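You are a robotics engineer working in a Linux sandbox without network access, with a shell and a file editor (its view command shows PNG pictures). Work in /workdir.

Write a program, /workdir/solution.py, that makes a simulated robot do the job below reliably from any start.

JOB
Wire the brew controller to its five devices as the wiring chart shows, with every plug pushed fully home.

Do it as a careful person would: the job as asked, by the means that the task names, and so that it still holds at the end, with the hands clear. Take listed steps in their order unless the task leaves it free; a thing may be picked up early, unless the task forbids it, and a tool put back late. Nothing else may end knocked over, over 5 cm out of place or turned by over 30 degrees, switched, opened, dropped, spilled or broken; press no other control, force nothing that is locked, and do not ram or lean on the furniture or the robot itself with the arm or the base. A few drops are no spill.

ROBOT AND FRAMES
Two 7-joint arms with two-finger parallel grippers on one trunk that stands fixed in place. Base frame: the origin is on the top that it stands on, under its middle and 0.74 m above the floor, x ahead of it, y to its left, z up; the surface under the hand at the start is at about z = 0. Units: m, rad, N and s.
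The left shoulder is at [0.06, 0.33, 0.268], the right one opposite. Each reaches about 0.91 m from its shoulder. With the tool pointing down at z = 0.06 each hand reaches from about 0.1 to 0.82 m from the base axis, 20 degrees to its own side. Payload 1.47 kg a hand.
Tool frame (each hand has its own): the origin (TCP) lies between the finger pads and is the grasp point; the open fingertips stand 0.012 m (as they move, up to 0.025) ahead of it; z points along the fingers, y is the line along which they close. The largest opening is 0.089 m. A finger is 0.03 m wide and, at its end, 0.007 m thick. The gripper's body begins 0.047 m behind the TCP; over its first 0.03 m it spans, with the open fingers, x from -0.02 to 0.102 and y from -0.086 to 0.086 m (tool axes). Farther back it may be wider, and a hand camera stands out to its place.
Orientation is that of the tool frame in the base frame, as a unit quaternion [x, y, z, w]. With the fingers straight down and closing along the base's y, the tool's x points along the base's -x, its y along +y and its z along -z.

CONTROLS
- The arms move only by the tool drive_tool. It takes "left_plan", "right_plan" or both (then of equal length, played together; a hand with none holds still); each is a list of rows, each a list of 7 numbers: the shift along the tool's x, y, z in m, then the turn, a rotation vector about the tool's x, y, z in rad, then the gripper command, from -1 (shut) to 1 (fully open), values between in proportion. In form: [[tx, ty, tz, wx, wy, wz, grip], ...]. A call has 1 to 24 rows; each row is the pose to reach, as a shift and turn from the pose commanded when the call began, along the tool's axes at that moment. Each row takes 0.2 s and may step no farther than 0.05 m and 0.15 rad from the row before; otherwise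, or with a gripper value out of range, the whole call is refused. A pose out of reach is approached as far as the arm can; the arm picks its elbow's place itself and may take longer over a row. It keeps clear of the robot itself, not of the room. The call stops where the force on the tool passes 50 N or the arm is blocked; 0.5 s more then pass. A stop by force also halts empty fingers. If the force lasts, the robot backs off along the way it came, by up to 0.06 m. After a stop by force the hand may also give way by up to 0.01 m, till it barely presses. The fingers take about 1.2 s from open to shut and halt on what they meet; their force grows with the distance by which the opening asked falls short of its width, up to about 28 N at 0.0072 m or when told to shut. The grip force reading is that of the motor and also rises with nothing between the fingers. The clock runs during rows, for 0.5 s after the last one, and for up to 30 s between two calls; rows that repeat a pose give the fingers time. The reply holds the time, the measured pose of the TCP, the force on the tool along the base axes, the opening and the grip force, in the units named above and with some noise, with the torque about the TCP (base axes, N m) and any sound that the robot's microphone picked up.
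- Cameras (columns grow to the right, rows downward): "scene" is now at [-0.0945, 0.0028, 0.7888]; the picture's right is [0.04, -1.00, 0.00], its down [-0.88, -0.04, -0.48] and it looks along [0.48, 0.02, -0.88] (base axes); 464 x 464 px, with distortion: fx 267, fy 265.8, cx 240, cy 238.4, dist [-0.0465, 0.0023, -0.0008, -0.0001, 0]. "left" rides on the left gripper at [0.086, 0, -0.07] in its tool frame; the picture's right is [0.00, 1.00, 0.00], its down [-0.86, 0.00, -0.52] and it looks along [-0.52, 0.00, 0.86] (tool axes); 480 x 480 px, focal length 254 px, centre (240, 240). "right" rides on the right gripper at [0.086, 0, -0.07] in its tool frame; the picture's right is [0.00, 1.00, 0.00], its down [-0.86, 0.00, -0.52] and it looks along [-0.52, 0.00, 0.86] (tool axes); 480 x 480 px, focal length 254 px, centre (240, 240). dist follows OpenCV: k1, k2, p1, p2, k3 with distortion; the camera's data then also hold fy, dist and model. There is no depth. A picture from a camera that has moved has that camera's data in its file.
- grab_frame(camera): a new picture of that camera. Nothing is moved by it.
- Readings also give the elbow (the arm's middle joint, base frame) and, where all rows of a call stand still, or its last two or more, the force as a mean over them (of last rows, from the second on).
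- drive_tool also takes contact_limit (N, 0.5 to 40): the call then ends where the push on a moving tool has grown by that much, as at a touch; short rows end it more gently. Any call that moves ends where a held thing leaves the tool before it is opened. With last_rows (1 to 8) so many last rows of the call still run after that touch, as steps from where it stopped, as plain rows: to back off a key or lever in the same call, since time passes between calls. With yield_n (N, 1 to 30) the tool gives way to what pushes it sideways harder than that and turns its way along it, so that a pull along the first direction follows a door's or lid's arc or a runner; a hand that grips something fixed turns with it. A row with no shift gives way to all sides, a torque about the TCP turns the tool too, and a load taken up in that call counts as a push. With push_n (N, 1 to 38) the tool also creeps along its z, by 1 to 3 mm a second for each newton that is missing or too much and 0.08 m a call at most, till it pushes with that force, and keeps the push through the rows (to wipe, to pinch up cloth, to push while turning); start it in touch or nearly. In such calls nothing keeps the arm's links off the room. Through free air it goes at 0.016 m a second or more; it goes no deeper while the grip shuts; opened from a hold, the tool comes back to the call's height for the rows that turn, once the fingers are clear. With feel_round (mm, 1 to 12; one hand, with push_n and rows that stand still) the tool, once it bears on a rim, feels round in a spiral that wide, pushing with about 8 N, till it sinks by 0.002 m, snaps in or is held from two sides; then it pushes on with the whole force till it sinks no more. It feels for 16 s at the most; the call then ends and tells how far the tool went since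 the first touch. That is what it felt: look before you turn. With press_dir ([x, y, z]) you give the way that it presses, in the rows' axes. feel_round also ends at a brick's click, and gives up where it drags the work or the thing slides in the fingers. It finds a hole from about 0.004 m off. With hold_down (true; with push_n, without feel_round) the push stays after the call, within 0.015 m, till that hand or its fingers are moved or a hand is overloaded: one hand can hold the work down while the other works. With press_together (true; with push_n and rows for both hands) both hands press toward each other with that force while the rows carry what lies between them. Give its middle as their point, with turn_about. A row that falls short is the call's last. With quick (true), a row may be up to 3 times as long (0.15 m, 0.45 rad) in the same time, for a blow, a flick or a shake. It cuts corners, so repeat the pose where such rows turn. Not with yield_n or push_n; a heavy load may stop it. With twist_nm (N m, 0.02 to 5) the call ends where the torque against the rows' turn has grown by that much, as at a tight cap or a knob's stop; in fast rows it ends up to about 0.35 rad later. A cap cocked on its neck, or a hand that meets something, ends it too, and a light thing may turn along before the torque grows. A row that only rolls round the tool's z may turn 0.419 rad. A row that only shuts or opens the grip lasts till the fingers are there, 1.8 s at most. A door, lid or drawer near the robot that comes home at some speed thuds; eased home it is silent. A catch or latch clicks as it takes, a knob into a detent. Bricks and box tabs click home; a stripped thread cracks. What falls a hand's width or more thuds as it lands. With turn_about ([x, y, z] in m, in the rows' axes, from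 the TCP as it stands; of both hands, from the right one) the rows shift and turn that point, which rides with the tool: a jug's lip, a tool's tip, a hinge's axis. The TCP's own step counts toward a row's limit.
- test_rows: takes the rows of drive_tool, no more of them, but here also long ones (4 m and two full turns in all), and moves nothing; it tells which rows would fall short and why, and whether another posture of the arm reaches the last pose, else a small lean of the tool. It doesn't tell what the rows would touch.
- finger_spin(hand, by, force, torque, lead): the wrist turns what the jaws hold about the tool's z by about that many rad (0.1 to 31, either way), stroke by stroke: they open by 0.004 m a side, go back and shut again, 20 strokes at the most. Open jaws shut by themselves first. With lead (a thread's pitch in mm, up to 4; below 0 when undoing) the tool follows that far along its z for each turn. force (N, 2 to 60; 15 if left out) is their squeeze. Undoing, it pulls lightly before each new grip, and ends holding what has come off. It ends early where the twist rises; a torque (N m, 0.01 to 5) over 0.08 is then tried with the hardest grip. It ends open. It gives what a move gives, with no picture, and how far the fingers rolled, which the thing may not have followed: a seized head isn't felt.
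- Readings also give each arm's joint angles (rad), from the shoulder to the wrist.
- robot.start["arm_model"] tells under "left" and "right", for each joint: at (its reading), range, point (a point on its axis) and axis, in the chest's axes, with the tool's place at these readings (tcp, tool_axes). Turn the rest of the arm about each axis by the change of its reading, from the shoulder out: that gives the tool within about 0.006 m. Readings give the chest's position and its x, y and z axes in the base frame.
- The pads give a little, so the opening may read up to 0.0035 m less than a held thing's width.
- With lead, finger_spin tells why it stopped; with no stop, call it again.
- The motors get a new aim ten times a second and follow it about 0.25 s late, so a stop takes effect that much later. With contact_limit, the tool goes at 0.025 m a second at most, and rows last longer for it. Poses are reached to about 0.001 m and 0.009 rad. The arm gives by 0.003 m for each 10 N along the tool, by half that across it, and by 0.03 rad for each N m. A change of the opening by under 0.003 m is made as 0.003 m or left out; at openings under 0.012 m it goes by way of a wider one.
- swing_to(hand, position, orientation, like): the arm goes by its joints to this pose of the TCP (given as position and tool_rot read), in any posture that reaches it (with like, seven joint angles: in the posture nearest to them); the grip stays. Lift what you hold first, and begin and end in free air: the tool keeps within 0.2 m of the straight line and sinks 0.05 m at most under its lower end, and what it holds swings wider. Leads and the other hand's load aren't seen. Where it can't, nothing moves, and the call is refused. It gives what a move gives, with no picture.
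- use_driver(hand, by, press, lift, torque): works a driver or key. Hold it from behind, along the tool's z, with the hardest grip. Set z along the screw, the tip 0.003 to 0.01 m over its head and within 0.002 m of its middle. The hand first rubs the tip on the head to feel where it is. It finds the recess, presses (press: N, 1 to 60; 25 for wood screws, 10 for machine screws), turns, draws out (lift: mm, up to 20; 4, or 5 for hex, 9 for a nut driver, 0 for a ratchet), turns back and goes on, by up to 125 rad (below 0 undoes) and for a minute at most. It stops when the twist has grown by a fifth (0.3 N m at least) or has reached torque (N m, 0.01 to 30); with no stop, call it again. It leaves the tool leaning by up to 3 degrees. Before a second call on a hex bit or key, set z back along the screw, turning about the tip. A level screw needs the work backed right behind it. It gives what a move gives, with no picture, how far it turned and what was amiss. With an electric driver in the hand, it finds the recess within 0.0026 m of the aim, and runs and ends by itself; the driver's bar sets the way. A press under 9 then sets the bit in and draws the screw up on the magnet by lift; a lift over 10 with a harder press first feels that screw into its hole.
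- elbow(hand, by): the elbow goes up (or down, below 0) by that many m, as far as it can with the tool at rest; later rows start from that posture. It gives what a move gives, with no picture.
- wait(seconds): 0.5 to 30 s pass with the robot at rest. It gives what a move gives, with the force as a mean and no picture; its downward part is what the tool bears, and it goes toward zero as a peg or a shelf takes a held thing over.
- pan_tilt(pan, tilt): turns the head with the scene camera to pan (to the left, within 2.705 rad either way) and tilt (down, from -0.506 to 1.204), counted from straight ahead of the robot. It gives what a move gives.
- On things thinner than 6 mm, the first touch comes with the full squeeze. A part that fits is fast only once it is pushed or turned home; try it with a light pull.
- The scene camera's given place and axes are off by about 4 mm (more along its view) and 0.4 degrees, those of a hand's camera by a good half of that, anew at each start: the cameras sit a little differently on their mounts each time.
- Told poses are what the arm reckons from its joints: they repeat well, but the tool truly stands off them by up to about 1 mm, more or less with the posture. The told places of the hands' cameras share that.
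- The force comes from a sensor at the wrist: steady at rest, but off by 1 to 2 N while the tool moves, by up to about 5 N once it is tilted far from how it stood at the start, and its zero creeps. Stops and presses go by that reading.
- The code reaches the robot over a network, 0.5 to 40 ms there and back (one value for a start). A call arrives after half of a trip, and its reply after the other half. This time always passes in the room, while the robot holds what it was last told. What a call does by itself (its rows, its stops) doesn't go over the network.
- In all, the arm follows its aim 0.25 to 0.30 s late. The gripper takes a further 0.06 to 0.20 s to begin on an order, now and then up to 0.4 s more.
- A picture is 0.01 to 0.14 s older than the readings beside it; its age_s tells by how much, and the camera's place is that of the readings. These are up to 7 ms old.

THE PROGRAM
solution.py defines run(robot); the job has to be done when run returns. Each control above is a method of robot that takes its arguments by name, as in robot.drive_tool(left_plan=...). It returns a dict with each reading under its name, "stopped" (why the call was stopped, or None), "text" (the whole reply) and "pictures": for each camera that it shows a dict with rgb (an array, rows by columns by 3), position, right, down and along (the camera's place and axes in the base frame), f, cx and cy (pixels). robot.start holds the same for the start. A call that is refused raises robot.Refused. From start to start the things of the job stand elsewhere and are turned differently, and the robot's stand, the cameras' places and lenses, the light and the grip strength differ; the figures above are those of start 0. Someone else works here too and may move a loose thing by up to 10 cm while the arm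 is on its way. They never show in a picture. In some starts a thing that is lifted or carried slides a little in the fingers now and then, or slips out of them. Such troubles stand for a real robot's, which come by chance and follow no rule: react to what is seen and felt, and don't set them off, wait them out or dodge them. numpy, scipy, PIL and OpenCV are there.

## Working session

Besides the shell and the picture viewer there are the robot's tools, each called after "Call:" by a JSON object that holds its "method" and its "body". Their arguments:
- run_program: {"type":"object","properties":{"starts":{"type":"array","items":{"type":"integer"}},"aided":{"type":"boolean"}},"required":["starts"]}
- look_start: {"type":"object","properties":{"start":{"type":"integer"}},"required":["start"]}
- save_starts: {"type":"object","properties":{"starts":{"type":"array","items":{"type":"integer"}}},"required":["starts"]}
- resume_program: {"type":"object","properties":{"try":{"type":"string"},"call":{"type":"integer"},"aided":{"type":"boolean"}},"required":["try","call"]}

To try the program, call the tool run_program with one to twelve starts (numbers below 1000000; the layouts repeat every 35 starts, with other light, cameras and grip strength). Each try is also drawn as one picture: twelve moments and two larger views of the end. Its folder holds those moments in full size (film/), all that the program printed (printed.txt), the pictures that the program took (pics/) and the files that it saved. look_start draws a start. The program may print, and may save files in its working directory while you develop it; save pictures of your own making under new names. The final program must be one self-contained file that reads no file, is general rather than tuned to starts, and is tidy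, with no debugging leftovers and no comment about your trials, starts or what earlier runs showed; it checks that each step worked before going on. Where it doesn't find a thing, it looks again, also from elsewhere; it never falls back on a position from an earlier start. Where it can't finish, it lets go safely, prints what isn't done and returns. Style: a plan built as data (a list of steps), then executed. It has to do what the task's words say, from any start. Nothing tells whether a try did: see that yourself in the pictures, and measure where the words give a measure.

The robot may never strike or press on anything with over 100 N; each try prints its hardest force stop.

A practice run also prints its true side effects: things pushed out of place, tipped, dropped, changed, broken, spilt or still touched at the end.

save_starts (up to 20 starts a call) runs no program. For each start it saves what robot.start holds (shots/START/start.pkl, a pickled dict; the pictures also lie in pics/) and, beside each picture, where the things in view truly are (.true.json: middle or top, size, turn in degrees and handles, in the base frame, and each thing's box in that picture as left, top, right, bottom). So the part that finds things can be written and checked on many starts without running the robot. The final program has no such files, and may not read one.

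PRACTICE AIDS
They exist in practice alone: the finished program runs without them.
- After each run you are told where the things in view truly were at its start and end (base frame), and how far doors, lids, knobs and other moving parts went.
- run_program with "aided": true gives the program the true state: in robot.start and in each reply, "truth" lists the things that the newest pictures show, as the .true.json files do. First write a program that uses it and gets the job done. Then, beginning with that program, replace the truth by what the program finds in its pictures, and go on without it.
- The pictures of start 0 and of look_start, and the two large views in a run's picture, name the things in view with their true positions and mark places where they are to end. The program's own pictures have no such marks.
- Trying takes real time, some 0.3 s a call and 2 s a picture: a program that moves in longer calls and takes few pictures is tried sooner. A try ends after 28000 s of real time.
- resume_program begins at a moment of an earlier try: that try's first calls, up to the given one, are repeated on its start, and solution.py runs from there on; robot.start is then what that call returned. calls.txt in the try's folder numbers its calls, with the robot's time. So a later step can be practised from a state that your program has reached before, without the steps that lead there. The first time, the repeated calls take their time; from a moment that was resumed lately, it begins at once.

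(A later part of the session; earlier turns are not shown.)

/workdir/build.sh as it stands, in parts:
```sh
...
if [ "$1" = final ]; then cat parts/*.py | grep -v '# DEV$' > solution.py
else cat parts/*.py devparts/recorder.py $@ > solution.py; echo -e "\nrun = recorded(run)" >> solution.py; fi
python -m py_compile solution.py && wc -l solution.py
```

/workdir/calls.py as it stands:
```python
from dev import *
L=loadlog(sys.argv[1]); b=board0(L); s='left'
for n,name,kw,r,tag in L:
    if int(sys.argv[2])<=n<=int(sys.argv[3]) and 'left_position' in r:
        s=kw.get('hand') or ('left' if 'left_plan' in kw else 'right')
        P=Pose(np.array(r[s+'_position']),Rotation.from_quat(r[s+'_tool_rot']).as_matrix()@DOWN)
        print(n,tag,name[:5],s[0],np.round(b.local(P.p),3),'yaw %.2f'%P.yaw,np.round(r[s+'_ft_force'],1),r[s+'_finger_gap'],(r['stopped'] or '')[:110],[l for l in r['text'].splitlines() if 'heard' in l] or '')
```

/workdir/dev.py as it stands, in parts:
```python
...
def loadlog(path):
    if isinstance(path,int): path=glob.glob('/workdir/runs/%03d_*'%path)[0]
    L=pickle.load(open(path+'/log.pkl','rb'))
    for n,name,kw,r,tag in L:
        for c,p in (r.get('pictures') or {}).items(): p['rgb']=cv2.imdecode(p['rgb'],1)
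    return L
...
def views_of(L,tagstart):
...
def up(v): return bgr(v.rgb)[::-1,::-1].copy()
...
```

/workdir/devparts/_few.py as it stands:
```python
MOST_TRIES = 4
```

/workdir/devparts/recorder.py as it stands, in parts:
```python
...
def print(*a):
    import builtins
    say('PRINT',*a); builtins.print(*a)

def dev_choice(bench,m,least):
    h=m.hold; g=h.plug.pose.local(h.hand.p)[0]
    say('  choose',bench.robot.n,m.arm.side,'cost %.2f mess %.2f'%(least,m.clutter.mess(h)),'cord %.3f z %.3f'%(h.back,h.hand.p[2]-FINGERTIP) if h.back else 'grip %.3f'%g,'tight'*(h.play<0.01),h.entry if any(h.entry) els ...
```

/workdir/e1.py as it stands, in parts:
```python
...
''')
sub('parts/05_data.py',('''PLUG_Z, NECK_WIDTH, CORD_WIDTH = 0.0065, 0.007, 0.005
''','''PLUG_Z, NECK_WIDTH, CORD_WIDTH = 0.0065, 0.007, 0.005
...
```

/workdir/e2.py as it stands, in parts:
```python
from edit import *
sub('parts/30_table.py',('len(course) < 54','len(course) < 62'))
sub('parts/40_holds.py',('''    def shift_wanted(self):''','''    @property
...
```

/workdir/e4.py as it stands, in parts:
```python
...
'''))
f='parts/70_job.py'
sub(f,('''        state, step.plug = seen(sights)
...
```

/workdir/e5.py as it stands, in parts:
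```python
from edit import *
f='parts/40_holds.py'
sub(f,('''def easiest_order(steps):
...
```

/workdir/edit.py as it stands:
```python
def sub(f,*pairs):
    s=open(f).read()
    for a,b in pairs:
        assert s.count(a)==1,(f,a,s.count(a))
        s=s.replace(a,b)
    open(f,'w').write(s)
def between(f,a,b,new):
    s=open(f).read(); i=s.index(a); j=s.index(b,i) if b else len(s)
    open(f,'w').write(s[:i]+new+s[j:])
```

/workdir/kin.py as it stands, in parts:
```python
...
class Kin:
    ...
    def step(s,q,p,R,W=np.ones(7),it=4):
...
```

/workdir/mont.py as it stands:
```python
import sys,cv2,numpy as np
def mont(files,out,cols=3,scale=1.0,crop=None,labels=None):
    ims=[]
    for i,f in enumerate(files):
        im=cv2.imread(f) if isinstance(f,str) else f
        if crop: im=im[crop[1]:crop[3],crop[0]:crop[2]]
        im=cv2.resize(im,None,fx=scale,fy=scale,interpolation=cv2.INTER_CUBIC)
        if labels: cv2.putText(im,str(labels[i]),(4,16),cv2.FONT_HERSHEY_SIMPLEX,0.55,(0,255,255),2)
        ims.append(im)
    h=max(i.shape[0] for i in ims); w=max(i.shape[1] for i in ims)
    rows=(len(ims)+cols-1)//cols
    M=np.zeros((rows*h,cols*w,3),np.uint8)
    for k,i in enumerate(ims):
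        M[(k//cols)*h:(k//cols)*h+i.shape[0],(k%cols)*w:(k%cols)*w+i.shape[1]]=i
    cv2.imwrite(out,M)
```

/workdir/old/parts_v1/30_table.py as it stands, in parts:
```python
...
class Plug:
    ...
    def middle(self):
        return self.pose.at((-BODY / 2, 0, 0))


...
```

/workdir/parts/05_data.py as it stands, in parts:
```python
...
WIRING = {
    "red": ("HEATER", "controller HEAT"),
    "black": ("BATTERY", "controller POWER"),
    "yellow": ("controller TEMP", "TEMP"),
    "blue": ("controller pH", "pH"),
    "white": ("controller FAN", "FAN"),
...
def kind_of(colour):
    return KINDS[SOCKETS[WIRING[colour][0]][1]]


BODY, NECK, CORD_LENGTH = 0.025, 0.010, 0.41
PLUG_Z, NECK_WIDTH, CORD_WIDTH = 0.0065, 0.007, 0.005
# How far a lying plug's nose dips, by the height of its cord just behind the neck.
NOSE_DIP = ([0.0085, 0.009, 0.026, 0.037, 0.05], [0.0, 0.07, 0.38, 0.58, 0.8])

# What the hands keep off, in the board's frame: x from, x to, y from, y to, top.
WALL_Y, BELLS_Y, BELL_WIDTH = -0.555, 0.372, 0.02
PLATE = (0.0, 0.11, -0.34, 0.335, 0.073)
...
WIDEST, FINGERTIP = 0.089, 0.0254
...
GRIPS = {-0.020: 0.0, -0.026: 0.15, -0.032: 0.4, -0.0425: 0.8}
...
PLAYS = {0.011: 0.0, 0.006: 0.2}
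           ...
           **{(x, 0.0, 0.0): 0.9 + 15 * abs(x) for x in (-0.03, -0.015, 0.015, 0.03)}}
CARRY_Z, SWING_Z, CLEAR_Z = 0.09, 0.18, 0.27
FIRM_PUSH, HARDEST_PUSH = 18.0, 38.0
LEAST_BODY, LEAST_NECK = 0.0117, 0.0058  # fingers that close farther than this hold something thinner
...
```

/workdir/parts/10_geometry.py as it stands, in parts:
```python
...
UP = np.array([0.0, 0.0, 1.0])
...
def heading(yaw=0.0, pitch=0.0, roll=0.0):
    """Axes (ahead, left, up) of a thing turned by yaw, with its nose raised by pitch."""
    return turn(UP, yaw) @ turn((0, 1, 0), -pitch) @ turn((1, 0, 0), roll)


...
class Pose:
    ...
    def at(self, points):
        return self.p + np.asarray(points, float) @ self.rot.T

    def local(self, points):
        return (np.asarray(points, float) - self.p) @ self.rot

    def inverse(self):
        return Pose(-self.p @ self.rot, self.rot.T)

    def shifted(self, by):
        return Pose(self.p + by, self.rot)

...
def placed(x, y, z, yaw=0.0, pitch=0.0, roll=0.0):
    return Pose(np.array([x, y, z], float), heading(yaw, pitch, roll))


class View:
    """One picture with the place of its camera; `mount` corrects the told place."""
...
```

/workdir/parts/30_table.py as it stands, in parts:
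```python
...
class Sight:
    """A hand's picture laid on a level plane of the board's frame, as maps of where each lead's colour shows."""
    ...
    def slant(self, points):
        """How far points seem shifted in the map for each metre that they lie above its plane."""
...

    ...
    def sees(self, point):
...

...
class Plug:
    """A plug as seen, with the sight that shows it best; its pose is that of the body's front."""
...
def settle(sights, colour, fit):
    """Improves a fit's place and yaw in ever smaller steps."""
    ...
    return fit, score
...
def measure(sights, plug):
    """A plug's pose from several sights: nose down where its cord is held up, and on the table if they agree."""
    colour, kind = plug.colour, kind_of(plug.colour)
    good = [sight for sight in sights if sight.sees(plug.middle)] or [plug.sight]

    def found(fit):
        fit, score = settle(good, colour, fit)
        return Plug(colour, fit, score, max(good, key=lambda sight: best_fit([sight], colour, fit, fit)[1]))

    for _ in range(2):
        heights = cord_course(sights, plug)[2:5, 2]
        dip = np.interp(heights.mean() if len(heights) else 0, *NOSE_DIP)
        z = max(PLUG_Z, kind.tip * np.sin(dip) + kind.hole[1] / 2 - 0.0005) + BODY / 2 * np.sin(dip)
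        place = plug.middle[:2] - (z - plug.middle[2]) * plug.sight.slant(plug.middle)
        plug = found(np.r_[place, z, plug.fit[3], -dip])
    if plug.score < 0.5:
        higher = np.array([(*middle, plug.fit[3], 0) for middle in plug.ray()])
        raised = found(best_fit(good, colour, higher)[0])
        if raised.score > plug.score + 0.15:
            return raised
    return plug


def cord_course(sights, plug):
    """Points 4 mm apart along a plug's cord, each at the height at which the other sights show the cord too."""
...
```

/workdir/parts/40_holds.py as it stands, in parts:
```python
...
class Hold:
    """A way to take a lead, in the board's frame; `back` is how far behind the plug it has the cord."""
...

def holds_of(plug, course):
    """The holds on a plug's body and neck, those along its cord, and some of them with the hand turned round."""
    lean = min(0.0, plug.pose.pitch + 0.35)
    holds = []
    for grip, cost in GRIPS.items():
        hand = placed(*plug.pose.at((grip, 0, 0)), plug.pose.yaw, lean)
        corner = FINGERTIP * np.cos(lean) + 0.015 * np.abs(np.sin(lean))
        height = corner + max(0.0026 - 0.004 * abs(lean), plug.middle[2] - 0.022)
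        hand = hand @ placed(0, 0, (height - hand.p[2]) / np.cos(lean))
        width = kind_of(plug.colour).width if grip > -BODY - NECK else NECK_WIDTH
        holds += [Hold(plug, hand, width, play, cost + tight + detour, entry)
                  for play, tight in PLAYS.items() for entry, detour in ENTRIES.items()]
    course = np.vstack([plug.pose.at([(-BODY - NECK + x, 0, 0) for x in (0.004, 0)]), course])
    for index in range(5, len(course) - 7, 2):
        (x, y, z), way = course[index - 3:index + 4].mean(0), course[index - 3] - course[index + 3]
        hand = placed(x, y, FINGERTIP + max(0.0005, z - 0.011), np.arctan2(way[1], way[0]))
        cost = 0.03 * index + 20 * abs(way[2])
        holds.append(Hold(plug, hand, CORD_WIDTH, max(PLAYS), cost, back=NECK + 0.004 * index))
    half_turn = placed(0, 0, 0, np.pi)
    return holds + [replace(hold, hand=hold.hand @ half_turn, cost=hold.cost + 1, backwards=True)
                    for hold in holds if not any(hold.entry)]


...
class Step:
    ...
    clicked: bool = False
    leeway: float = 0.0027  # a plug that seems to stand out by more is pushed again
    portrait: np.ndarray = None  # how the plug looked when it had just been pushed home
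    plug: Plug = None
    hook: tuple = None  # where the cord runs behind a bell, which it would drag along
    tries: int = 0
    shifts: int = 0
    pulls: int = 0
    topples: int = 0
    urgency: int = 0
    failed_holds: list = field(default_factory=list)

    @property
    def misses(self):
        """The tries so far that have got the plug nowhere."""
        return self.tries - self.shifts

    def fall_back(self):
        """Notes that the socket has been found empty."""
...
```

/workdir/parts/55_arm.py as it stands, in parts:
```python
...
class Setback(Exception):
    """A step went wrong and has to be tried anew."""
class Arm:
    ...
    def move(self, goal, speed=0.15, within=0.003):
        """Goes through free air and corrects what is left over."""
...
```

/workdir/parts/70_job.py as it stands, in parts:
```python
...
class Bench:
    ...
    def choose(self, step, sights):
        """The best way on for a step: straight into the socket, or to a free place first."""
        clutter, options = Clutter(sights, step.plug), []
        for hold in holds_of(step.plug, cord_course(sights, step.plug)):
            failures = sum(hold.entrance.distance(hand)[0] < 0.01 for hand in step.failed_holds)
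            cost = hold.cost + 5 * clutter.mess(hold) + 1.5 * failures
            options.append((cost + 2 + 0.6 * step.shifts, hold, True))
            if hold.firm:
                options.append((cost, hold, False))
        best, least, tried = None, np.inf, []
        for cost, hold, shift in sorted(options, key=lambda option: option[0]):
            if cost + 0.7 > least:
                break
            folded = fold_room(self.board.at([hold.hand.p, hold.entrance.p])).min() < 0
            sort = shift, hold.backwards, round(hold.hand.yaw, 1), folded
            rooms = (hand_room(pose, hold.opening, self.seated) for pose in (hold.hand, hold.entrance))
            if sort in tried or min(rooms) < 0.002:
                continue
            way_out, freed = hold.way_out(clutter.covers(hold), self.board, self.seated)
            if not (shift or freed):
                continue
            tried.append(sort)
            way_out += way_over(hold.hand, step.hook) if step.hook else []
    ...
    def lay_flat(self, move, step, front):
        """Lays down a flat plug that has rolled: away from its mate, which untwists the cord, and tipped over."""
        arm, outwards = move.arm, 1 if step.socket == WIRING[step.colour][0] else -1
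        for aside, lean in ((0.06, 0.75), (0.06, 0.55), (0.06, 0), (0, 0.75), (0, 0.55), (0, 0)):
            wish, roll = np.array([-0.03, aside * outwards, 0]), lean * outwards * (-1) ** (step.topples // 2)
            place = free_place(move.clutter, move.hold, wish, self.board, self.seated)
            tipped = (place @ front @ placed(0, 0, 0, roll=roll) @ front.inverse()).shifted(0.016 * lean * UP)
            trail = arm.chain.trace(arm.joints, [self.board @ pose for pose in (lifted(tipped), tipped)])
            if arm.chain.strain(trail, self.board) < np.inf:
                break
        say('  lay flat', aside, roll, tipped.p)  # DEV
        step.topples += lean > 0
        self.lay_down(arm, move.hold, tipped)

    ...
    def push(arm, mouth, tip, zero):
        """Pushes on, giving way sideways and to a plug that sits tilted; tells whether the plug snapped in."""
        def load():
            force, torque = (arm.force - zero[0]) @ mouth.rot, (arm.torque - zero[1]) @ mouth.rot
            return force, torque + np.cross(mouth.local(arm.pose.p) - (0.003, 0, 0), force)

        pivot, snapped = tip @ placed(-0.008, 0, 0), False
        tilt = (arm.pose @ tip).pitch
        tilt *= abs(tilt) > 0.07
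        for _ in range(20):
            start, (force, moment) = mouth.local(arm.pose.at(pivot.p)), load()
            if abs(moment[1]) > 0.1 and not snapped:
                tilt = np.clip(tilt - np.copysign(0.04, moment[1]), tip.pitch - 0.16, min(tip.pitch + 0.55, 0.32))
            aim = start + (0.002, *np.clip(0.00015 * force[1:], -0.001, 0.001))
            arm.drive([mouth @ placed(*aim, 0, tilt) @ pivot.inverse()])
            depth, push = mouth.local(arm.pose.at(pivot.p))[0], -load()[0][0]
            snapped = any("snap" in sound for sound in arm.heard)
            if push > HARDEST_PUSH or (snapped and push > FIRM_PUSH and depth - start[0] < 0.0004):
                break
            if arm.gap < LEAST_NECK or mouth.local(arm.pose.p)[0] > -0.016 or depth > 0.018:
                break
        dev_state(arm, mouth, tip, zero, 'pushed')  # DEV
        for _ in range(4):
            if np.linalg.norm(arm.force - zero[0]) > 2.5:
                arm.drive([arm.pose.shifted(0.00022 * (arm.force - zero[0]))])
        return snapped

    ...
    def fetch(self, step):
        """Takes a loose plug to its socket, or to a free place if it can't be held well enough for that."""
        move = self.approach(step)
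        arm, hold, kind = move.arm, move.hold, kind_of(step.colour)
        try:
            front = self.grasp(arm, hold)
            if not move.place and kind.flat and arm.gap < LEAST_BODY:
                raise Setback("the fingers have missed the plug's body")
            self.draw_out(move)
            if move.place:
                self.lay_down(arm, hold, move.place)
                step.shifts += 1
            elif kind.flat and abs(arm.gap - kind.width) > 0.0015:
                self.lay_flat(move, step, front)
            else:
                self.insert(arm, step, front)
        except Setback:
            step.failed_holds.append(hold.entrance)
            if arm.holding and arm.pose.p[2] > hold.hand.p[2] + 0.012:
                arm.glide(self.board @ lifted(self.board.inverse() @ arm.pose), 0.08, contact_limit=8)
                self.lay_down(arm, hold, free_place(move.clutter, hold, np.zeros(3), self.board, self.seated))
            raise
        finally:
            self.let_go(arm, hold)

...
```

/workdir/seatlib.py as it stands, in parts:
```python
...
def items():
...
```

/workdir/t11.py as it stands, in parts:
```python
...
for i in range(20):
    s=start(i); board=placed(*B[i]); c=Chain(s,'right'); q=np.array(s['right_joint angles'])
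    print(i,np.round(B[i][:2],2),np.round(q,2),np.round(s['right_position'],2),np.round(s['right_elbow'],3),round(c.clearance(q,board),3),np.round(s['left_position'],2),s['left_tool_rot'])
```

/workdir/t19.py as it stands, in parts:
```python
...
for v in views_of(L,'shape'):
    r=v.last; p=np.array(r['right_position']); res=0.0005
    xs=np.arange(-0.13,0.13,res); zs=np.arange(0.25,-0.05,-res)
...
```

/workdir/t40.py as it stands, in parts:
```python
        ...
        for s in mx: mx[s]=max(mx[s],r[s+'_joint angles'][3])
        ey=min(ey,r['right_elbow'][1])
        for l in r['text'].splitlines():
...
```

```bash
cd /workdir && cat > t106.py <<'E'
from dev import *
from multiprocessing import Pool
def mk(w):
    v=View.__new__(View); v.rgb=w[0].astype(np.float32); v.eye,v.focal,v.centre=w[1:]; v.dist=None; return v
def one(r):
    d,n,colour,t,b,W=r
    sights=[Sight(mk(w),b) for w in W]
    c=b.local(t['centre']); k=kind_of(colour); yaw=np.radians(t['yaw']+90)
    mid=c+heading(yaw)[:,0]*(t['size'][2]/2-k.tip-BODY/2)
    out=[]
    for S in (sights[:-1],sights):
        p=measure(S,Plug(colour,np.r_[mid[:2],PLUG_Z,yaw,0],0.7,S[-1]))
        good=[s for s in S if s.sees(p.middle)] or [p.sight]
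        ups=[]
        for pitch in (0.3,0.55):
            z=NECK_WIDTH/2+(BODY/2+NECK)*np.sin(pitch)
            place=p.middle[:2]-(z-p.middle[2])*p.sight.slant(p.middle)
            ups.append(settle(good,colour,np.r_[place,z,p.fit[3],pitch])[1]-p.score)
        h=cord_course(S,p)[2:5,2]
        out+=[p.score,p.fit[4],p.fit[2],len(good),h.mean() if len(h) else 0,*ups]
    return d,n,colour,t['tilt'],c[2],np.array(out)
if __name__=='__main__':
    R=pickle.load(open('tmp/cases.pkl','rb'))
    O=Pool(2).map(one,R); pickle.dump(O,open('tmp/o.pkl','wb'))
    for col in WIRING:
        a=np.array([o[5] for o in O if o[2]==col and 87<=o[3]<=90 and o[4]<0.008])
        print(col,len(a),'2 views',np.percentile(a[:,5],[50,90,99,100]).round(3),'3 views',np.percentile(a[:,12],[50,90,99,100]).round(3))
    for o in O:
        if o[3]>90 or max(o[5][12:])>-0.005: print(o[:4],round(o[4],4),o[5][5:].round(3))
E
time python t106.py
```

```text
red 123 2 views [-0.107 -0.05  -0.034 -0.032] 3 views [-0.079 -0.041 -0.031 -0.029]
black 120 2 views [-0.125 -0.05  -0.009  0.131] 3 views [-0.092 -0.044 -0.027 -0.01 ]
yellow 107 2 views [-0.092 -0.043 -0.003  0.004] 3 views [-0.064 -0.036 -0.017 -0.005]
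blue 109 2 views [-0.109 -0.066 -0.028 -0.026] 3 views [-0.075 -0.05  -0.032 -0.029]
white 136 2 views [-0.004  0.012  0.031  0.034] 3 views [-0.001  0.01   0.024  0.026]
('016_start4', 204, 'white', 90) 0.007 [ 0.022 -0.031  0.806 -0.     0.007  3.     0.009  0.023 -0.015]
('016_start8', 562, 'white', 90) 0.007 [ 0.026 -0.051  0.858  0.     0.006  3.     0.007  0.024 -0.044]
('017_start0', 170, 'white', 90) 0.0071 [-0.006 -0.105  0.831  0.     0.006  3.     0.007  0.002 -0.079]
('017_start0', 260, 'white', 90) 0.0071 [ 0.001 -0.095  0.842  0.     0.006  3.     0.007  0.001 -0.087]
('017_start1', 50, 'white', 90) 0.0071 [-0.006 -0.091  0.816  0.     0.006  3.     0.007  0.004 -0.061]
('017_start1', 566, 'white', 90) 0.0071 [-0.006 -0.094  0.843  0.     0.006  3.     0.007 -0.    -0.072]
('017_start2', 59, 'white', 90) 0.0069 [ 0.007 -0.043  0.816  0.     0.006  3.     0.008  0.01  -0.035]
('017_start2', 130, 'white', 90) 0.0069 [ 0.003 -0.064  0.809  0.     0.006  3.     0.007  0.006 -0.052]
('017_start2', 635, 'yellow', 66) 0.0109 [ 0.095  0.092  0.428 -0.741  0.02   3.     0.     0.107  0.11 ]
('017_start2', 836, 'yellow', 54) 0.0149 [0.021 0.19  0.331 0.    0.006 3.    0.069 0.13  0.269]
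('017_start2', 882, 'yellow', 65) 0.0119 [0.118 0.075 0.441 0.    0.006 3.    0.    0.152 0.117]
('017_start2', 928, 'yellow', 68) 0.0109 [0.12  0.039 0.501 0.    0.006 3.    0.    0.094 0.054]
('017_start3', 53, 'white', 90) 0.007 [ 0.    -0.079  0.815  0.     0.006  3.     0.007  0.01  -0.053]
('017_start3', 194, 'white', 90) 0.007 [-0.007 -0.114  0.857  0.     0.006  3.     0.005  0.001 -0.085]
('019_start5', 154, 'white', 90) 0.007 [-0.001 -0.07   0.81   0.     0.006  3.     0.007 -0.002 -0.064]
('019_start5', 696, 'white', 90) 0.007 [ 0.    -0.081  0.811  0.     0.006  3.     0.008  0.002 -0.066]
('019_start5', 765, 'white', 90) 0.007 [-0.006 -0.099  0.816  0.     0.006  3.     0.007 -0.001 -0.076]
('019_start5', 906, 'white', 90) 0.007 [ 0.006 -0.063  0.803  0.     0.006  3.     0.008  0.005 -0.057]
('019_start5', 978, 'white', 90) 0.007 [ 0.004 -0.07   0.811  0.     0.006  3.     0.008  0.    -0.068]
('019_start5', 1050, 'white', 90) 0.007 [-0.001 -0.08   0.817  0.     0.006  3.     0.007 -0.002 -0.073]
('019_start5', 1123, 'white', 90) 0.007 [ 0.003 -0.071  0.809  0.     0.006  3.     0.007  0.    -0.065]
('019_start5', 1193, 'white', 90) 0.007 [ 0.002 -0.074  0.815  0.     0.006  3.     0.007 -0.001 -0.069]
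('019_start5', 1261, 'white', 90) 0.007 [ 0.    -0.077  0.809  0.     0.006  3.     0.007 -0.002 -0.068]
('019_start5', 1333, 'white', 90) 0.007 [ 0.007 -0.059  0.813 -0.     0.007  3.     0.009 -0.    -0.066]
('019_start5', 1440, 'white', 90) 0.007 [ 0.002 -0.072  0.808  0.     0.006  3.     0.008  0.003 -0.059]
('019_start5', 1616, 'white', 90) 0.007 [ 0.012 -0.038  0.822  0.     0.006  3.     0.007  0.005 -0.048]
('019_start6', 372, 'white', 90) 0.007 [-0.003 -0.09   0.812  0.     0.006  3.     0.007 -0.003 -0.076]
('019_start6', 490, 'white', 90) 0.007 [-0.001 -0.078  0.811  0.     0.006  3.     0.007 -0.001 -0.07 ]
('019_start6', 693, 'white', 90) 0.007 [-0.004 -0.092  0.84   0.     0.006  3.     0.007 -0.002 -0.078]
('019_start6', 807, 'white', 90) 0.007 [ 0.005 -0.064  0.804  0.     0.006  3.     0.008  0.002 -0.063]
('019_start6', 867, 'white', 90) 0.007 [-0.006 -0.097  0.818  0.     0.006  3.     0.007 -0.004 -0.079]
('019_start6', 1363, 'white', 90) 0.007 [ 0.007 -0.06   0.823  0.     0.006  3.     0.007 -0.002 -0.075]
('020_start0', 472, 'white', 90) 0.0071 [-0.01  -0.115  0.835  0.     0.006  3.     0.007 -0.004 -0.092]
('020_start0', 562, 'white', 90) 0.0071 [-0.013 -0.128  0.846  0.     0.006  3.     0.005 -0.005 -0.103]
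('020_start10', 170, 'white', 90) 0.0069 [-0.002 -0.084  0.829  0.     0.006  3.     0.007 -0.002 -0.079]
('020_start10', 538, 'white', 90) 0.0069 [-0.    -0.076  0.827  0.     0.006  3.     0.007  0.001 -0.072]
('020_start5', 398, 'white', 90) 0.007 [-0.008 -0.095  0.823  0.     0.006  3.     0.006 -0.003 -0.082]
('020_start5', 461, 'white', 90) 0.007 [-0.001 -0.083  0.822  0.     0.006  3.     0.007  0.005 -0.065]
('020_start6', 270, 'white', 90) 0.007 [-0.005 -0.088  0.818  0.     0.006  3.     0.007 -0.    -0.075]
('020_start6', 487, 'white', 90) 0.007 [-0.009 -0.101  0.838  0.     0.006  3.     0.007 -0.005 -0.094]
('020_start6', 526, 'white', 90) 0.007 [ 0.014 -0.044  0.803  0.     0.006  3.     0.008  0.009 -0.047]
('020_start7', 97, 'white', 90) 0.007 [ 0.003 -0.09   0.841  0.     0.006  3.     0.007  0.009 -0.072]
('020_start7', 168, 'white', 90) 0.007 [-0.004 -0.102  0.841  0.     0.006  3.     0.007  0.002 -0.082]
('020_start9', 173, 'white', 90) 0.0069 [-0.002 -0.089  0.834  0.     0.006  3.     0.007  0.002 -0.078]
('020_start9', 228, 'white', 90) 0.0069 [-0.004 -0.089  0.836  0.     0.006  3.     0.007 -0.003 -0.085]
('023_start0', 50, 'white', 90) 0.0071 [-0.012 -0.114  0.834  0.     0.006  3.     0.007  0.001 -0.083]
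('023_start0', 172, 'white', 90) 0.0071 [-0.009 -0.117  0.837  0.     0.006  3.     0.007 -0.001 -0.087]
('023_start11', 57, 'white', 90) 0.007 [-0.009 -0.115  0.841  0.     0.006  3.     0.006 -0.005 -0.098]
('023_start11', 114, 'white', 90) 0.007 [-0.001 -0.086  0.832  0.     0.006  3.     0.006 -0.    -0.082]
('023_start13', 441, 'white', 90) 0.007 [ 0.004 -0.082  0.835  0.     0.006  3.     0.007  0.009 -0.06 ]
('023_start14', 220, 'white', 90) 0.0069 [-0.01  -0.114  0.826  0.     0.006  3.     0.006 -0.001 -0.087]
('023_start14', 281, 'white', 90) 0.0069 [-0.005 -0.094  0.829  0.     0.006  3.     0.007 -0.001 -0.081]
('023_start15', 176, 'white', 90) 0.0069 [-0.007 -0.103  0.837  0.     0.006  3.     0.006 -0.004 -0.093]
('023_start18', 59, 'white', 90) 0.007 [ 0.002 -0.078  0.837  0.     0.006  3.     0.007  0.007 -0.055]
('023_start18', 124, 'white', 90) 0.007 [-0.012 -0.114  0.842  0.     0.006  3.     0.006 -0.004 -0.089]
('023_start19', 765, 'red', 93) 0.0069 [-0.039 -0.223  0.843  0.     0.006  3.     0.005 -0.033 -0.178]
('025_start0', 50, 'white', 90) 0.0071 [-0.005 -0.097  0.83   0.     0.006  3.     0.007 -0.    -0.08 ]
('025_start0', 173, 'white', 90) 0.0071 [-0.015 -0.14   0.845  0.     0.006  3.     0.007 -0.005 -0.105]
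('025_start1', 51, 'white', 90) 0.0071 [-0.007 -0.097  0.822  0.     0.006  3.     0.007  0.003 -0.066]
('025_start1', 103, 'white', 90) 0.0071 [-0.01  -0.105  0.822  0.     0.006  3.     0.007 -0.    -0.075]
('025_start12', 445, 'white', 90) 0.007 [-0.001 -0.082  0.807  0.     0.006  3.     0.006 -0.005 -0.081]
('025_start13', 619, 'white', 90) 0.007 [-0.001 -0.094  0.829  0.     0.006  3.     0.007  0.008 -0.067]
('025_start13', 711, 'white', 90) 0.007 [-0.002 -0.085  0.736  0.     0.006  4.     0.007  0.004 -0.068]
('025_start17', 110, 'white', 90) 0.007 [ 0.024 -0.02   0.802 -0.     0.007  3.     0.009  0.019 -0.025]
('025_start2', 61, 'white', 90) 0.0069 [ 0.013 -0.034  0.815 -0.     0.007  3.     0.009  0.012 -0.034]
('025_start2', 131, 'white', 90) 0.0069 [-0.002 -0.077  0.812  0.     0.006  3.     0.007  0.004 -0.057]
('025_start3', 53, 'white', 90) 0.007 [ 0.001 -0.083  0.821  0.     0.006  3.     0.007  0.008 -0.057]
('025_start3', 103, 'white', 90) 0.007 [ 0.004 -0.077  0.846  0.     0.006  3.     0.007  0.01  -0.056]
('025_start4', 505, 'white', 89) 0.007 [ 0.009 -0.071  0.823  0.     0.006  3.     0.008  0.021 -0.045]
('025_start8', 267, 'white', 90) 0.007 [ 0.024 -0.075  0.846  0.     0.006  3.     0.007  0.018 -0.069]
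('025_start8', 316, 'white', 90) 0.007 [ 0.011 -0.074  0.864  0.     0.006  3.     0.007  0.015 -0.059]
('026_start17', 161, 'white', 90) 0.007 [ 0.033 -0.002  0.794 -0.     0.007  3.     0.009  0.026 -0.01 ]
('026_start4', 50, 'white', 90) 0.007 [ 0.016 -0.044  0.825  0.     0.006  3.     0.009  0.022 -0.026]
('026_start4', 274, 'white', 90) 0.007 [ 0.019 -0.046  0.825 -0.     0.007  3.     0.009  0.018 -0.038]
('026_start40', 162, 'white', 90) 0.007 [-0.002 -0.084  0.825  0.     0.006  3.     0.007  0.002 -0.075]
('026_start40', 226, 'white', 90) 0.007 [-0.01  -0.117  0.845  0.     0.006  3.     0.005 -0.003 -0.098]
('026_start41', 50, 'white', 90) 0.007 [-0.002 -0.077  0.822  0.     0.006  3.     0.007  0.001 -0.069]
('026_start41', 108, 'white', 90) 0.007 [-0.011 -0.102  0.823  0.     0.006  3.     0.007 -0.004 -0.082]
('026_start42', 58, 'white', 90) 0.0072 [-0.006 -0.099  0.832  0.     0.006  3.     0.006  0.002 -0.074]
('026_start42', 128, 'white', 90) 0.0072 [-0.012 -0.117  0.838  0.     0.006  3.     0.006 -0.001 -0.088]
('026_start44', 60, 'white', 90) 0.0071 [-0.012 -0.12   0.839  0.     0.006  3.     0.007 -0.001 -0.086]
('026_start45', 635, 'white', 90) 0.0069 [-0.004 -0.085  0.818  0.     0.006  3.     0.007  0.003 -0.063]
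('026_start46', 56, 'white', 90) 0.007 [-0.    -0.094  0.835  0.     0.006  3.     0.006  0.005 -0.075]
('026_start46', 111, 'white', 90) 0.007 [ 0.004 -0.071  0.835  0.     0.006  3.     0.007  0.004 -0.072]
('026_start8', 265, 'white', 90) 0.007 [ 0.024 -0.069  0.842  0.     0.006  3.     0.007  0.017 -0.067]
('026_start8', 315, 'white', 90) 0.007 [ 0.019 -0.06   0.859  0.     0.006  3.     0.007  0.017 -0.056]
('028_start38', 51, 'white', 90) 0.0071 [ 0.008 -0.074  0.828  0.     0.006  3.     0.007  0.01  -0.063]
('028_start38', 104, 'white', 90) 0.0071 [ 0.009 -0.072  0.857  0.     0.006  3.     0.007  0.008 -0.067]
('028_start50', 181, 'white', 90) 0.007 [-0.008 -0.108  0.837  0.     0.006  3.     0.007 -0.002 -0.087]
('028_start59', 51, 'white', 90) 0.007 [ 0.001 -0.094  0.842  0.     0.006  3.     0.007  0.007 -0.072]
('028_start59', 104, 'white', 90) 0.007 [-0.009 -0.11   0.827  0.     0.006  3.     0.005 -0.003 -0.09 ]
('030_start71', 51, 'white', 90) 0.0071 [-0.001 -0.088  0.831  0.     0.006  3.     0.007  0.006 -0.065]
('030_start71', 104, 'white', 90) 0.0071 [ 0.003 -0.083  0.831  0.     0.006  3.     0.007  0.005 -0.069]
('030_start76', 50, 'white', 90) 0.0071 [ 0.001 -0.086  0.832  0.     0.006  3.     0.007  0.003 -0.076]
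('030_start76', 109, 'white', 90) 0.0071 [-0.001 -0.091  0.832  0.     0.006  3.     0.007  0.001 -0.079]
('030_start77', 59, 'white', 90) 0.0069 [-0.009 -0.112  0.85   0.     0.006  3.     0.007 -0.001 -0.09 ]
('030_start77', 133, 'white', 90) 0.0069 [-0.009 -0.122  0.851  0.     0.006  3.     0.007 -0.003 -0.101]
('030_start79', 63, 'white', 90) 0.007 [-0.005 -0.109  0.842  0.     0.006  3.     0.007  0.001 -0.086]
('030_start79', 122, 'white', 90) 0.007 [-0.004 -0.105  0.852  0.     0.006  3.     0.007  0.    -0.092]
('030_start80', 454, 'white', 90) 0.007 [-0.003 -0.078  0.826  0.     0.006  3.     0.006 -0.001 -0.072]
('030_start82', 49, 'white', 90) 0.0069 [-0.003 -0.099  0.836  0.     0.006  3.     0.007  0.004 -0.072]
('030_start82', 97, 'white', 89) 0.0069 [ 0.009 -0.08   0.853  0.     0.006  3.     0.007  0.01  -0.067]
('030_start84', 269, 'white', 90) 0.0071 [-0.003 -0.109  0.854  0.     0.006  3.     0.007 -0.001 -0.093]
('030_start84', 331, 'white', 90) 0.0071 [ 0.009 -0.078  0.835  0.     0.006  3.     0.007  0.008 -0.07 ]
('043_start203', 20, 'white', 108) 0.0099 [0.085 0.086 0.817 0.    0.006 3.    0.008 0.076 0.079]
('043_start203', 68, 'white', 108) 0.0099 [ 0.047  0.062  0.818 -0.     0.007  4.     0.009  0.063  0.076]
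('043_start203', 117, 'white', 108) 0.0099 [ 0.058  0.067  0.828 -0.     0.007  4.     0.009  0.059  0.064]
('043_start203', 161, 'white', 108) 0.0099 [0.054 0.055 0.83  0.    0.006 4.    0.008 0.059 0.06 ]
real	2m9.618s
user	4m9.453s
sys	0m5.361s
```

```bash
cd /workdir && python - <<'E'
from edit import *
sub('parts/05_data.py',('''0.38, 0.58, 0.8])
''','''0.38, 0.58, 0.8])
# How far the nose rises when a plug has rocked back onto its neck, and when its cord holds it up farther.
NOSE_RISE = (0.3, 0.55)
'''))
sub('parts/30_table.py',
('''"""A plug's pose from several sights: nose down where its cord is held up, and on the table if they agree."""''',
 '''"""A plug's pose from several sights: nose down where its cord is held up, else as high as they agree on."""'''),
('''    for _ in range(2):
        heights''','''    def tilted(z, pitch):
        place = plug.middle[:2] - (z - plug.middle[2]) * plug.sight.slant(plug.middle)
        return found(np.r_[place, z, plug.fit[3], pitch])

    for _ in range(2):
        heights'''),
('''        z = max(PLUG_Z, kind.tip * np.sin(dip) + kind.hole[1] / 2 - 0.0005) + BODY / 2 * np.sin(dip)
        place = plug.middle[:2] - (z - plug.middle[2]) * plug.sight.slant(plug.middle)
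        plug = found(np.r_[place, z, plug.fit[3], -dip])
''','''        plug = tilted(max(PLUG_Z, kind.tip * np.sin(dip) + kind.hole[1] / 2 - 0.0005) + BODY / 2 * np.sin(dip), -dip)
    for rise in NOSE_RISE if len(heights) and dip < 0.12 else ():
        rocked = tilted(NECK_WIDTH / 2 + (BODY / 2 + NECK) * np.sin(rise), rise)
        if rocked.score > max(plug.score + 0.04, 0.72):
            plug = rocked
'''))
between('parts/40_holds.py','def holds_of(','        holds += [Hold(plug, hand, width, play','''def holds_of(plug, course, roll):
    """The holds on a plug's body and neck, those along its cord, and some of them with the hand turned round."""
    holds = []
    for grip, cost in GRIPS.items():
        width = kind_of(plug.colour).width if grip > -BODY - NECK else NECK_WIDTH
        lean = plug.pose.pitch - np.clip(plug.pose.pitch, -0.35, 16 * (max(GRIPS) - grip))
        hand = placed(*plug.pose.at((grip, 0, 0)), plug.pose.yaw, lean, roll)
        corner = np.abs(hand.rot[2]) @ (0.015, (width + max(PLAYS)) / 2 + 0.007, FINGERTIP)
        height = corner + max(0.001, 0.0026 - 0.004 * (abs(lean) + abs(roll)), plug.middle[2] - 0.022)
        hand = hand @ placed(0, 0, (height - hand.p[2]) / hand.rot[2, 2])
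''')
sub('parts/40_holds.py',
('max(0.001, 0.0026 - 0.004 * (abs(lean) + abs(roll)), plug','max(0.0026 - 0.004 * max(abs(lean), abs(roll)), plug'),
('''    topples: int = 0
''','''    topples: int = 0
    roll: float = 0.0  # how far the hand leans sideways to take a flat plug that has rolled
'''))
f='parts/70_job.py'
sub(f,
('holds_of(step.plug, cord_course(sights, step.plug))','holds_of(step.plug, cord_course(sights, step.plug), step.roll)'),
('tip.pitch - 0.16, min(tip.pitch + 0.55, 0.32))','lowest, highest)'),
('''        tilt *= abs(tilt) > 0.07
''','''        tilt *= abs(tilt) > 0.07
        lowest, highest = min(tip.pitch, 0.0) - 0.16, min(tip.pitch + 0.55, 0.32)
'''),
('''            tipped = (place @ front @ placed(0, 0, 0, roll=roll) @ front.inverse()).shifted(0.016 * lean * UP)
''','''            tipped = place.shifted(0.016 * lean * UP) @ front @ placed(0, 0, 0, roll=roll - step.roll) @ front.inverse()
'''),
('''        step.topples += lean > 0
''','''        step.topples, step.roll = step.topples + (lean > 0), 0.0
'''),
('''            if not move.place and kind.flat and arm.gap < LEAST_BODY:
                raise Setback("the fingers have missed the plug's body")
''','''            askew = kind.flat and not move.place and abs(arm.gap - kind.width) > 0.0015
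            if askew and arm.gap < LEAST_BODY:
                raise Setback("the fingers have missed the plug's body")
            if askew and (step.roll > 0 or step.roll == 0 and arm.gap > kind.width):
                step.roll = -step.roll or SIDE_LEAN
                return
'''),
('''            elif kind.flat and abs(arm.gap - kind.width) > 0.0015:
''','''            elif askew:
'''),
('''        """Takes a loose plug to its socket, or to a free place if it can't be held well enough for that."""
''','''        """Takes a loose plug to its socket, or to a free place if it can't be held well enough for that.

        A flat plug that the fingers catch by its corners is left for tries with the hand leaning either way.
        """
'''))
sub('parts/05_data.py',('''CARRY_Z, SWING_Z''','''SIDE_LEAN = 0.35
CARRY_Z, SWING_Z'''))
sub('devparts/recorder.py',("'BACKW'*h.backwards,","'BACKW'*h.backwards,'roll %.2f'%h.hand.rot[2,1] if abs(h.hand.rot[2,1])>0.1 else '',"))
E
echo "MOST_TRIES = 8" > devparts/_few.py; ./mkresume2.sh 041_start203 "['FAN']" "[]" devparts/_few.py; awk 'length>120 && !/DEV/' parts/*.py
```

```text
1762 solution.py
```

Call:
{"method": "resume_program", "body": {"try": "041_start203", "call": 697, "aided": true}}

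```text
start 203: the program ran to its end; ended at 1334 s after 61 calls; force stops 0; side effects: none; picture: runs/044_start203/film.png
truly, at the start (base frame, m): red lead middle [0.246, 0.343, 0.003]; red plug middle [0.375, 0.312, 0.007], turned -118.0 degrees; red plug middle [0.343, 0.252, 0.007], turned -118.0 degrees; black lead middle [0.331, 0.212, 0.003]; black plug middle [0.467, 0.214, 0.007], turned -110.0 degrees; black plug middle [0.444, 0.151, 0.007], turned -110.0 degrees; blue lead middle [0.349, 0.03, 0.003]; blue plug middle [0.48, 0.066, 0.007], turned -89.0 degrees; blue plug middle [0.48, -0.002, 0.007], turned -89.0 degrees; white lead middle [0.24, -0.001, 0.004]; white plug middle [0.365, 0.047, 0.007], turned -82.0 degrees; white plug middle [0.371, -0.021, 0.007], turned -84.0 degrees; yellow lead middle [0.296, -0.177, 0.003]; yellow plug middle [0.396, -0.086, 0.007], turned -63.0 degrees; yellow plug middle [0.427, -0.147, 0.007], turned -63.0 degrees; airlock bell middle [0.355, 0.435, 0.019], turned -90.0 degrees
truly, at the end (base frame, m): red lead middle [0.376, 0.172, 0.02]; red plug middle [0.502, 0.228, 0.042], turned -90.0 degrees; red plug middle [0.501, 0.124, 0.041], turned -90.0 degrees; black lead middle [0.391, 0.208, 0.019]; black plug middle [0.501, 0.34, 0.042], turned -90.0 degrees; black plug middle [0.502, 0.087, 0.042], turned -90.0 degrees; blue lead middle [0.393, -0.112, 0.02]; blue plug middle [0.504, 0.013, 0.042], turned -90.0 degrees; blue plug middle [0.504, -0.252, 0.042], turned -91.0 degrees; white lead middle [0.378, -0.048, 0.027]; white plug middle [0.501, -0.024, 0.042], turned -90.0 degrees; white plug middle [0.501, -0.102, 0.042], turned -90.0 degrees; yellow lead middle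 [0.387, -0.066, 0.021]; yellow plug middle [0.504, 0.05, 0.042], turned -90.0 degrees; yellow plug middle [0.504, -0.182, 0.042], turned -90.0 degrees; airlock bell middle [0.355, 0.435, 0.019], turned -90.0 degrees
All ten plugs are home.
```

Call:
{"method": "resume_program", "body": {"try": "041_start203", "call": 924, "aided": true}}

```text
start 203: the program ran to its end; ended at 2471 s after 496 calls; force stops 0; side effects: none; picture: runs/045_start203/film.png
truly, at the start (base frame, m): red lead middle [0.246, 0.343, 0.003]; red plug middle [0.375, 0.312, 0.007], turned -118.0 degrees; red plug middle [0.343, 0.252, 0.007], turned -118.0 degrees; black lead middle [0.331, 0.212, 0.003]; black plug middle [0.467, 0.214, 0.007], turned -110.0 degrees; black plug middle [0.444, 0.151, 0.007], turned -110.0 degrees; blue lead middle [0.349, 0.03, 0.003]; blue plug middle [0.48, 0.066, 0.007], turned -89.0 degrees; blue plug middle [0.48, -0.002, 0.007], turned -89.0 degrees; white lead middle [0.24, -0.001, 0.004]; white plug middle [0.365, 0.047, 0.007], turned -82.0 degrees; white plug middle [0.371, -0.021, 0.007], turned -84.0 degrees; yellow lead middle [0.296, -0.177, 0.003]; yellow plug middle [0.396, -0.086, 0.007], turned -63.0 degrees; yellow plug middle [0.427, -0.147, 0.007], turned -63.0 degrees; airlock bell middle [0.355, 0.435, 0.019], turned -90.0 degrees
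truly, at the end (base frame, m): red lead middle [0.376, 0.172, 0.02]; red plug middle [0.502, 0.228, 0.042], turned -90.0 degrees; red plug middle [0.501, 0.124, 0.041], turned -90.0 degrees; black lead middle [0.391, 0.208, 0.019]; black plug middle [0.502, 0.087, 0.042], turned -90.0 degrees; blue lead middle [0.393, -0.113, 0.02]; blue plug middle [0.504, 0.013, 0.042], turned -90.0 degrees; blue plug middle [0.504, -0.252, 0.042], turned -90.0 degrees; white lead middle [0.327, -0.028, 0.012]; white plug middle [0.501, -0.024, 0.042], turned -90.0 degrees; white plug middle [0.303, -0.178, 0.015], turned -150.0 degrees; yellow lead middle [0.387, -0.066, 0.02]; yellow plug middle [0.504, 0.05, 0.042], turned -90.0 degrees; yellow plug middle [0.504, -0.182, 0.042], turned -90.0 degrees; airlock bell middle [0.355, 0.435, 0.019], turned -90.0 degrees; airlock bell middle [0.445, 0.435, 0.019], turned -90.0 degrees
The white plug for FAN needs another try: the hand met something on its way.
Not done: the white lead is not in FAN.
```

```bash
cd /workdir && cut -c1-170 runs/044_start203/dev.txt | grep -v "^PRINT\|^seat\|^SEATED"; echo; cut -c1-170 runs/045_start203/dev.txt | grep -v "^seat\|^SEATED" | awk '!/choose/ || (c++%2)'; python - <<'E'
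from dev import *
L=loadlog('runs/045_start203')
V=views_of(L,'close')
mont([cv2.resize(up(v)[195:325,190:290],None,fx=2,fy=2,interpolation=cv2.INTER_CUBIC) for v in V],'tmp/a.png',8,1,None,[f'{v.n}' for v in V])
E
```

```text
== 10 white FAN [-0.2006, -0.1988] -1.12  unseen []
  choose 16 right cost 0.89 mess 0.00 grip -0.020     pitch 0.30 to None
  seen white 0.89 tilt 108 err [0.3, 1.5, 0.4] 0
  choose 20 right cost 0.81 mess 0.00 grip -0.020     pitch 0.30 to None
  gap 0.0172 [0.0001, -0.0001, -0.0006]
   touch [0.8, 0.3, 0.8] [0.3, -0.1, 0.0] [-0.1, 0.2, 2.0] 
   felt [4.4, -0.8, 1.7] [0.3, 1.5, 0.8] [-9.8, -1.8, 0.8] 
   pushed [9.6, -0.6, 1.6] [0.1, 0.4, 0.0] [-22.7, -0.4, 2.3] ['heard: snap']

== 11 white FAN [-0.2108, -0.2269] -0.78  unseen []
  seen white 0.85 tilt 120 err [0.6, 1.6, -0.5] 23
  choose 31 left cost 1.27 mess 0.00 grip -0.020     pitch 0.55 to None
  gap 0.0132 [0.0007, 0.0001, 0.0002]
  lay flat 0 0 [-0.2291, -0.2178, 0.0299]
== 54 white FAN [-0.2045, -0.2399] -0.77  unseen []
  seen white 0.83 tilt 120 err [0.5, 2.0, -0.5] 24
  choose 77 right cost 1.13 mess 0.00 grip -0.020     pitch 0.55 to None
  gap 0.0137 [-0.0002, -0.0004, -0.0002]
  snag 82 [-0.2257, -0.2183, 0.0313] [0.0009, 0.7, 2.8]
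  lay flat 0.06 -0.75 [-0.21, -0.2405, 0.037]
== 101 white FAN [-0.1738, -0.2757] -0.63  unseen []
  seen white 0.86 tilt 119 err [0.0, 0.7, -0.2] 26
  choose 123 right cost 1.11 mess 0.00 grip -0.020     pitch 0.55 to None
  gap 0.0145 [-0.0001, -0.0003, -0.0001]
  lay flat 0.06 -0.75 [-0.1813, -0.2692, 0.0369]
== 146 white FAN [-0.1458, -0.2975] -0.44  unseen []
  seen white 0.87 tilt 118 err [0.3, 1.2, -0.4] 36
  choose 169 right cost 2.21 mess 0.00 grip -0.020     pitch 0.55 to None
PRINT The white plug for FAN needs another try: the hand met something on its way.
== 183 white FAN [-0.1458, -0.2977] -0.44  unseen []
  seen white 0.87 tilt 118 err [0.5, 1.4, -0.5] 36
  choose 205 right cost 2.42 mess 0.00 cord 0.030 z 0.001     pitch 0.55 to [-0.197, -0.24]
  gap 0.0032 [0.0001, 0.0005, -0.0005]
== 226 white FAN [-0.1591, -0.2617] -0.47  unseen []
  seen white 0.81 tilt 120 err [0.2, 1.7, -0.3] 21
  choose 249 right cost 1.10 mess 0.00 grip -0.020     pitch 0.55 to None
  gap 0.0212 [-0.0004, 0.0005, -0.0005]
== 272 white FAN [-0.1577, -0.261] -0.48  unseen []
  seen white 0.83 tilt 120 err [0.5, 1.5, -0.5] 23
  choose 294 right cost 3.05 mess 0.00 cord 0.030 z 0.001     pitch 0.55 to [-0.224, -0.217]
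  gap 0.0032 [0.0001, -0.0, -0.0001]
== 317 white FAN [-0.1976, -0.2457] -0.78  unseen []
  seen white 0.8 tilt 119 err [-1.5, 0.8, -5.3] 20
  choose 340 right cost 3.73 mess 0.00 cord 0.030 z 0.001     pitch 0.30 to [-0.233, -0.201]
  gap 0.0032 [-0.0001, -0.0002, -0.0003]
PRINT Not done: the white lead is not in FAN.
```

View /workdir/tmp/a.png

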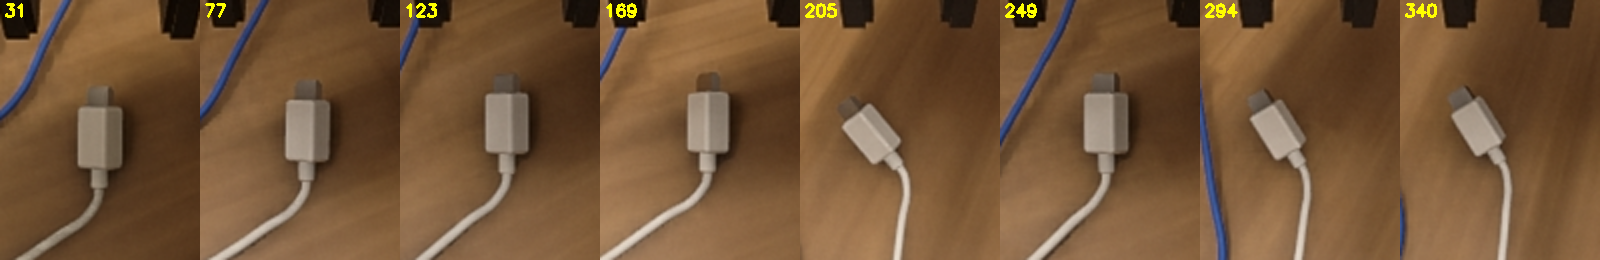

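```bash
cd /workdir && python calls.py runs/045_start203 166 173 | cut -c1-230; python - <<'E'
from dev import *
L=loadlog('runs/045_start203')
for n,name,kw,r,tag in L:
    if r.get('stopped') and 165<n<175: print(n,r['stopped'],r['right_joint angles'],r['right_elbow'],r['right_position'])
from edit import *
sub('parts/70_job.py',
('if askew and (step.roll > 0 or step.roll == 0 and arm.gap > kind.width):','if askew and step.roll >= 0:'),
('A flat plug that the fingers catch by its corners is left for tries with the hand leaning either way.','A flat plug that the fingers don\'t get by its sides is tried with the hand leaning either way, then laid flat.'),
('sort = shift, hold.backwards, round(hold.hand.yaw, 1), folded','sort = shift, hold.backwards, round(hold.hand.yaw, 1), round(hold.hand.pitch, 1), folded'))
E
./mkresume2.sh 041_start203 "['FAN']" "[]" devparts/_few.py; awk 'length>120 && !/DEV/' parts/*.py
```

```text
166 side white swing r [-0.171 -0.289  0.18 ] yaw -0.33 [-0.1  0.3  0.4] 0.0256  
167 side white drive r [-0.17  -0.289  0.15 ] yaw -0.33 [0.  0.  0.5] 0.0283  
168 side white drive r [-0.17  -0.289  0.151] yaw -0.33 [0.1 0.  0.5] 0.0283  
170 take drive r [-0.169 -0.291  0.15 ] yaw -0.34 [0.1 0.3 0.4] 0.0283 stopped in row 1 (right hand): the arm was blocked (forearm on something outside); the commanded pose is now t 
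171 letgo drive r [-0.169 -0.291  0.15 ] yaw -0.34 [0.3 0.4 0.3] 0.0256  
172 letgo drive r [-0.169 -0.291  0.27 ] yaw -0.34 [0.2 0.4 0.5] 0.0256  
173 survey swing r [-0.029 -0.252  0.24 ] yaw -0.00 [0.1 0.5 0.3] 0.0256  
170 stopped in row 1 (right hand): the arm was blocked (forearm on something outside); the commanded pose is now the measured one [0.283, -0.496, 0.035, 2.742, 0.019, 0.894, -2.501] [-0.0298, -0.3539, 0.551] [0.3442, -0.2368, 0.15]
1762 solution.py
```

Call:
{"method": "resume_program", "body": {"try": "041_start203", "call": 924, "aided": true}}

```text
start 203: the program ran to its end; ended at 2418 s after 480 calls; force stops 0; side effects: none; picture: runs/046_start203/film.png
truly, at the start (base frame, m): red lead middle [0.246, 0.343, 0.003]; red plug middle [0.375, 0.312, 0.007], turned -118.0 degrees; red plug middle [0.343, 0.252, 0.007], turned -118.0 degrees; black lead middle [0.331, 0.212, 0.003]; black plug middle [0.467, 0.214, 0.007], turned -110.0 degrees; black plug middle [0.444, 0.151, 0.007], turned -110.0 degrees; blue lead middle [0.349, 0.03, 0.003]; blue plug middle [0.48, 0.066, 0.007], turned -89.0 degrees; blue plug middle [0.48, -0.002, 0.007], turned -89.0 degrees; white lead middle [0.24, -0.001, 0.004]; white plug middle [0.365, 0.047, 0.007], turned -82.0 degrees; white plug middle [0.371, -0.021, 0.007], turned -84.0 degrees; yellow lead middle [0.296, -0.177, 0.003]; yellow plug middle [0.396, -0.086, 0.007], turned -63.0 degrees; yellow plug middle [0.427, -0.147, 0.007], turned -63.0 degrees; airlock bell middle [0.355, 0.435, 0.019], turned -90.0 degrees
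truly, at the end (base frame, m): red lead middle [0.376, 0.172, 0.02]; red plug middle [0.502, 0.228, 0.042], turned -90.0 degrees; red plug middle [0.501, 0.124, 0.041], turned -90.0 degrees; black lead middle [0.391, 0.208, 0.019]; black plug middle [0.502, 0.087, 0.042], turned -90.0 degrees; blue lead middle [0.393, -0.113, 0.02]; blue plug middle [0.504, 0.013, 0.042], turned -90.0 degrees; blue plug middle [0.504, -0.252, 0.042], turned -90.0 degrees; white lead middle [0.333, -0.029, 0.011]; white plug middle [0.501, -0.024, 0.042], turned -90.0 degrees; white plug middle [0.319, -0.18, 0.016], turned -151.0 degrees; yellow lead middle [0.387, -0.066, 0.02]; yellow plug middle [0.504, 0.05, 0.042], turned -90.0 degrees; yellow plug middle [0.504, -0.182, 0.042], turned -90.0 degrees; airlock bell middle [0.355, 0.435, 0.019], turned -90.0 degrees; airlock bell middle [0.445, 0.435, 0.019], turned -90.0 degrees
The white plug for FAN needs another try: the fingers don't hold the lead as they should.
The white plug for FAN needs another try: the fingers don't hold the lead as they should.
The white plug for FAN needs another try: the fingers don't hold the lead as they should.
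The white plug for FAN needs another try: the fingers don't hold the lead as they should.
The white plug for FAN needs another try: the fingers don't hold the lead as they should.
The white plug for FAN needs another try: the fingers don't hold the lead as they should.
Not done: the white lead is not in FAN.
```

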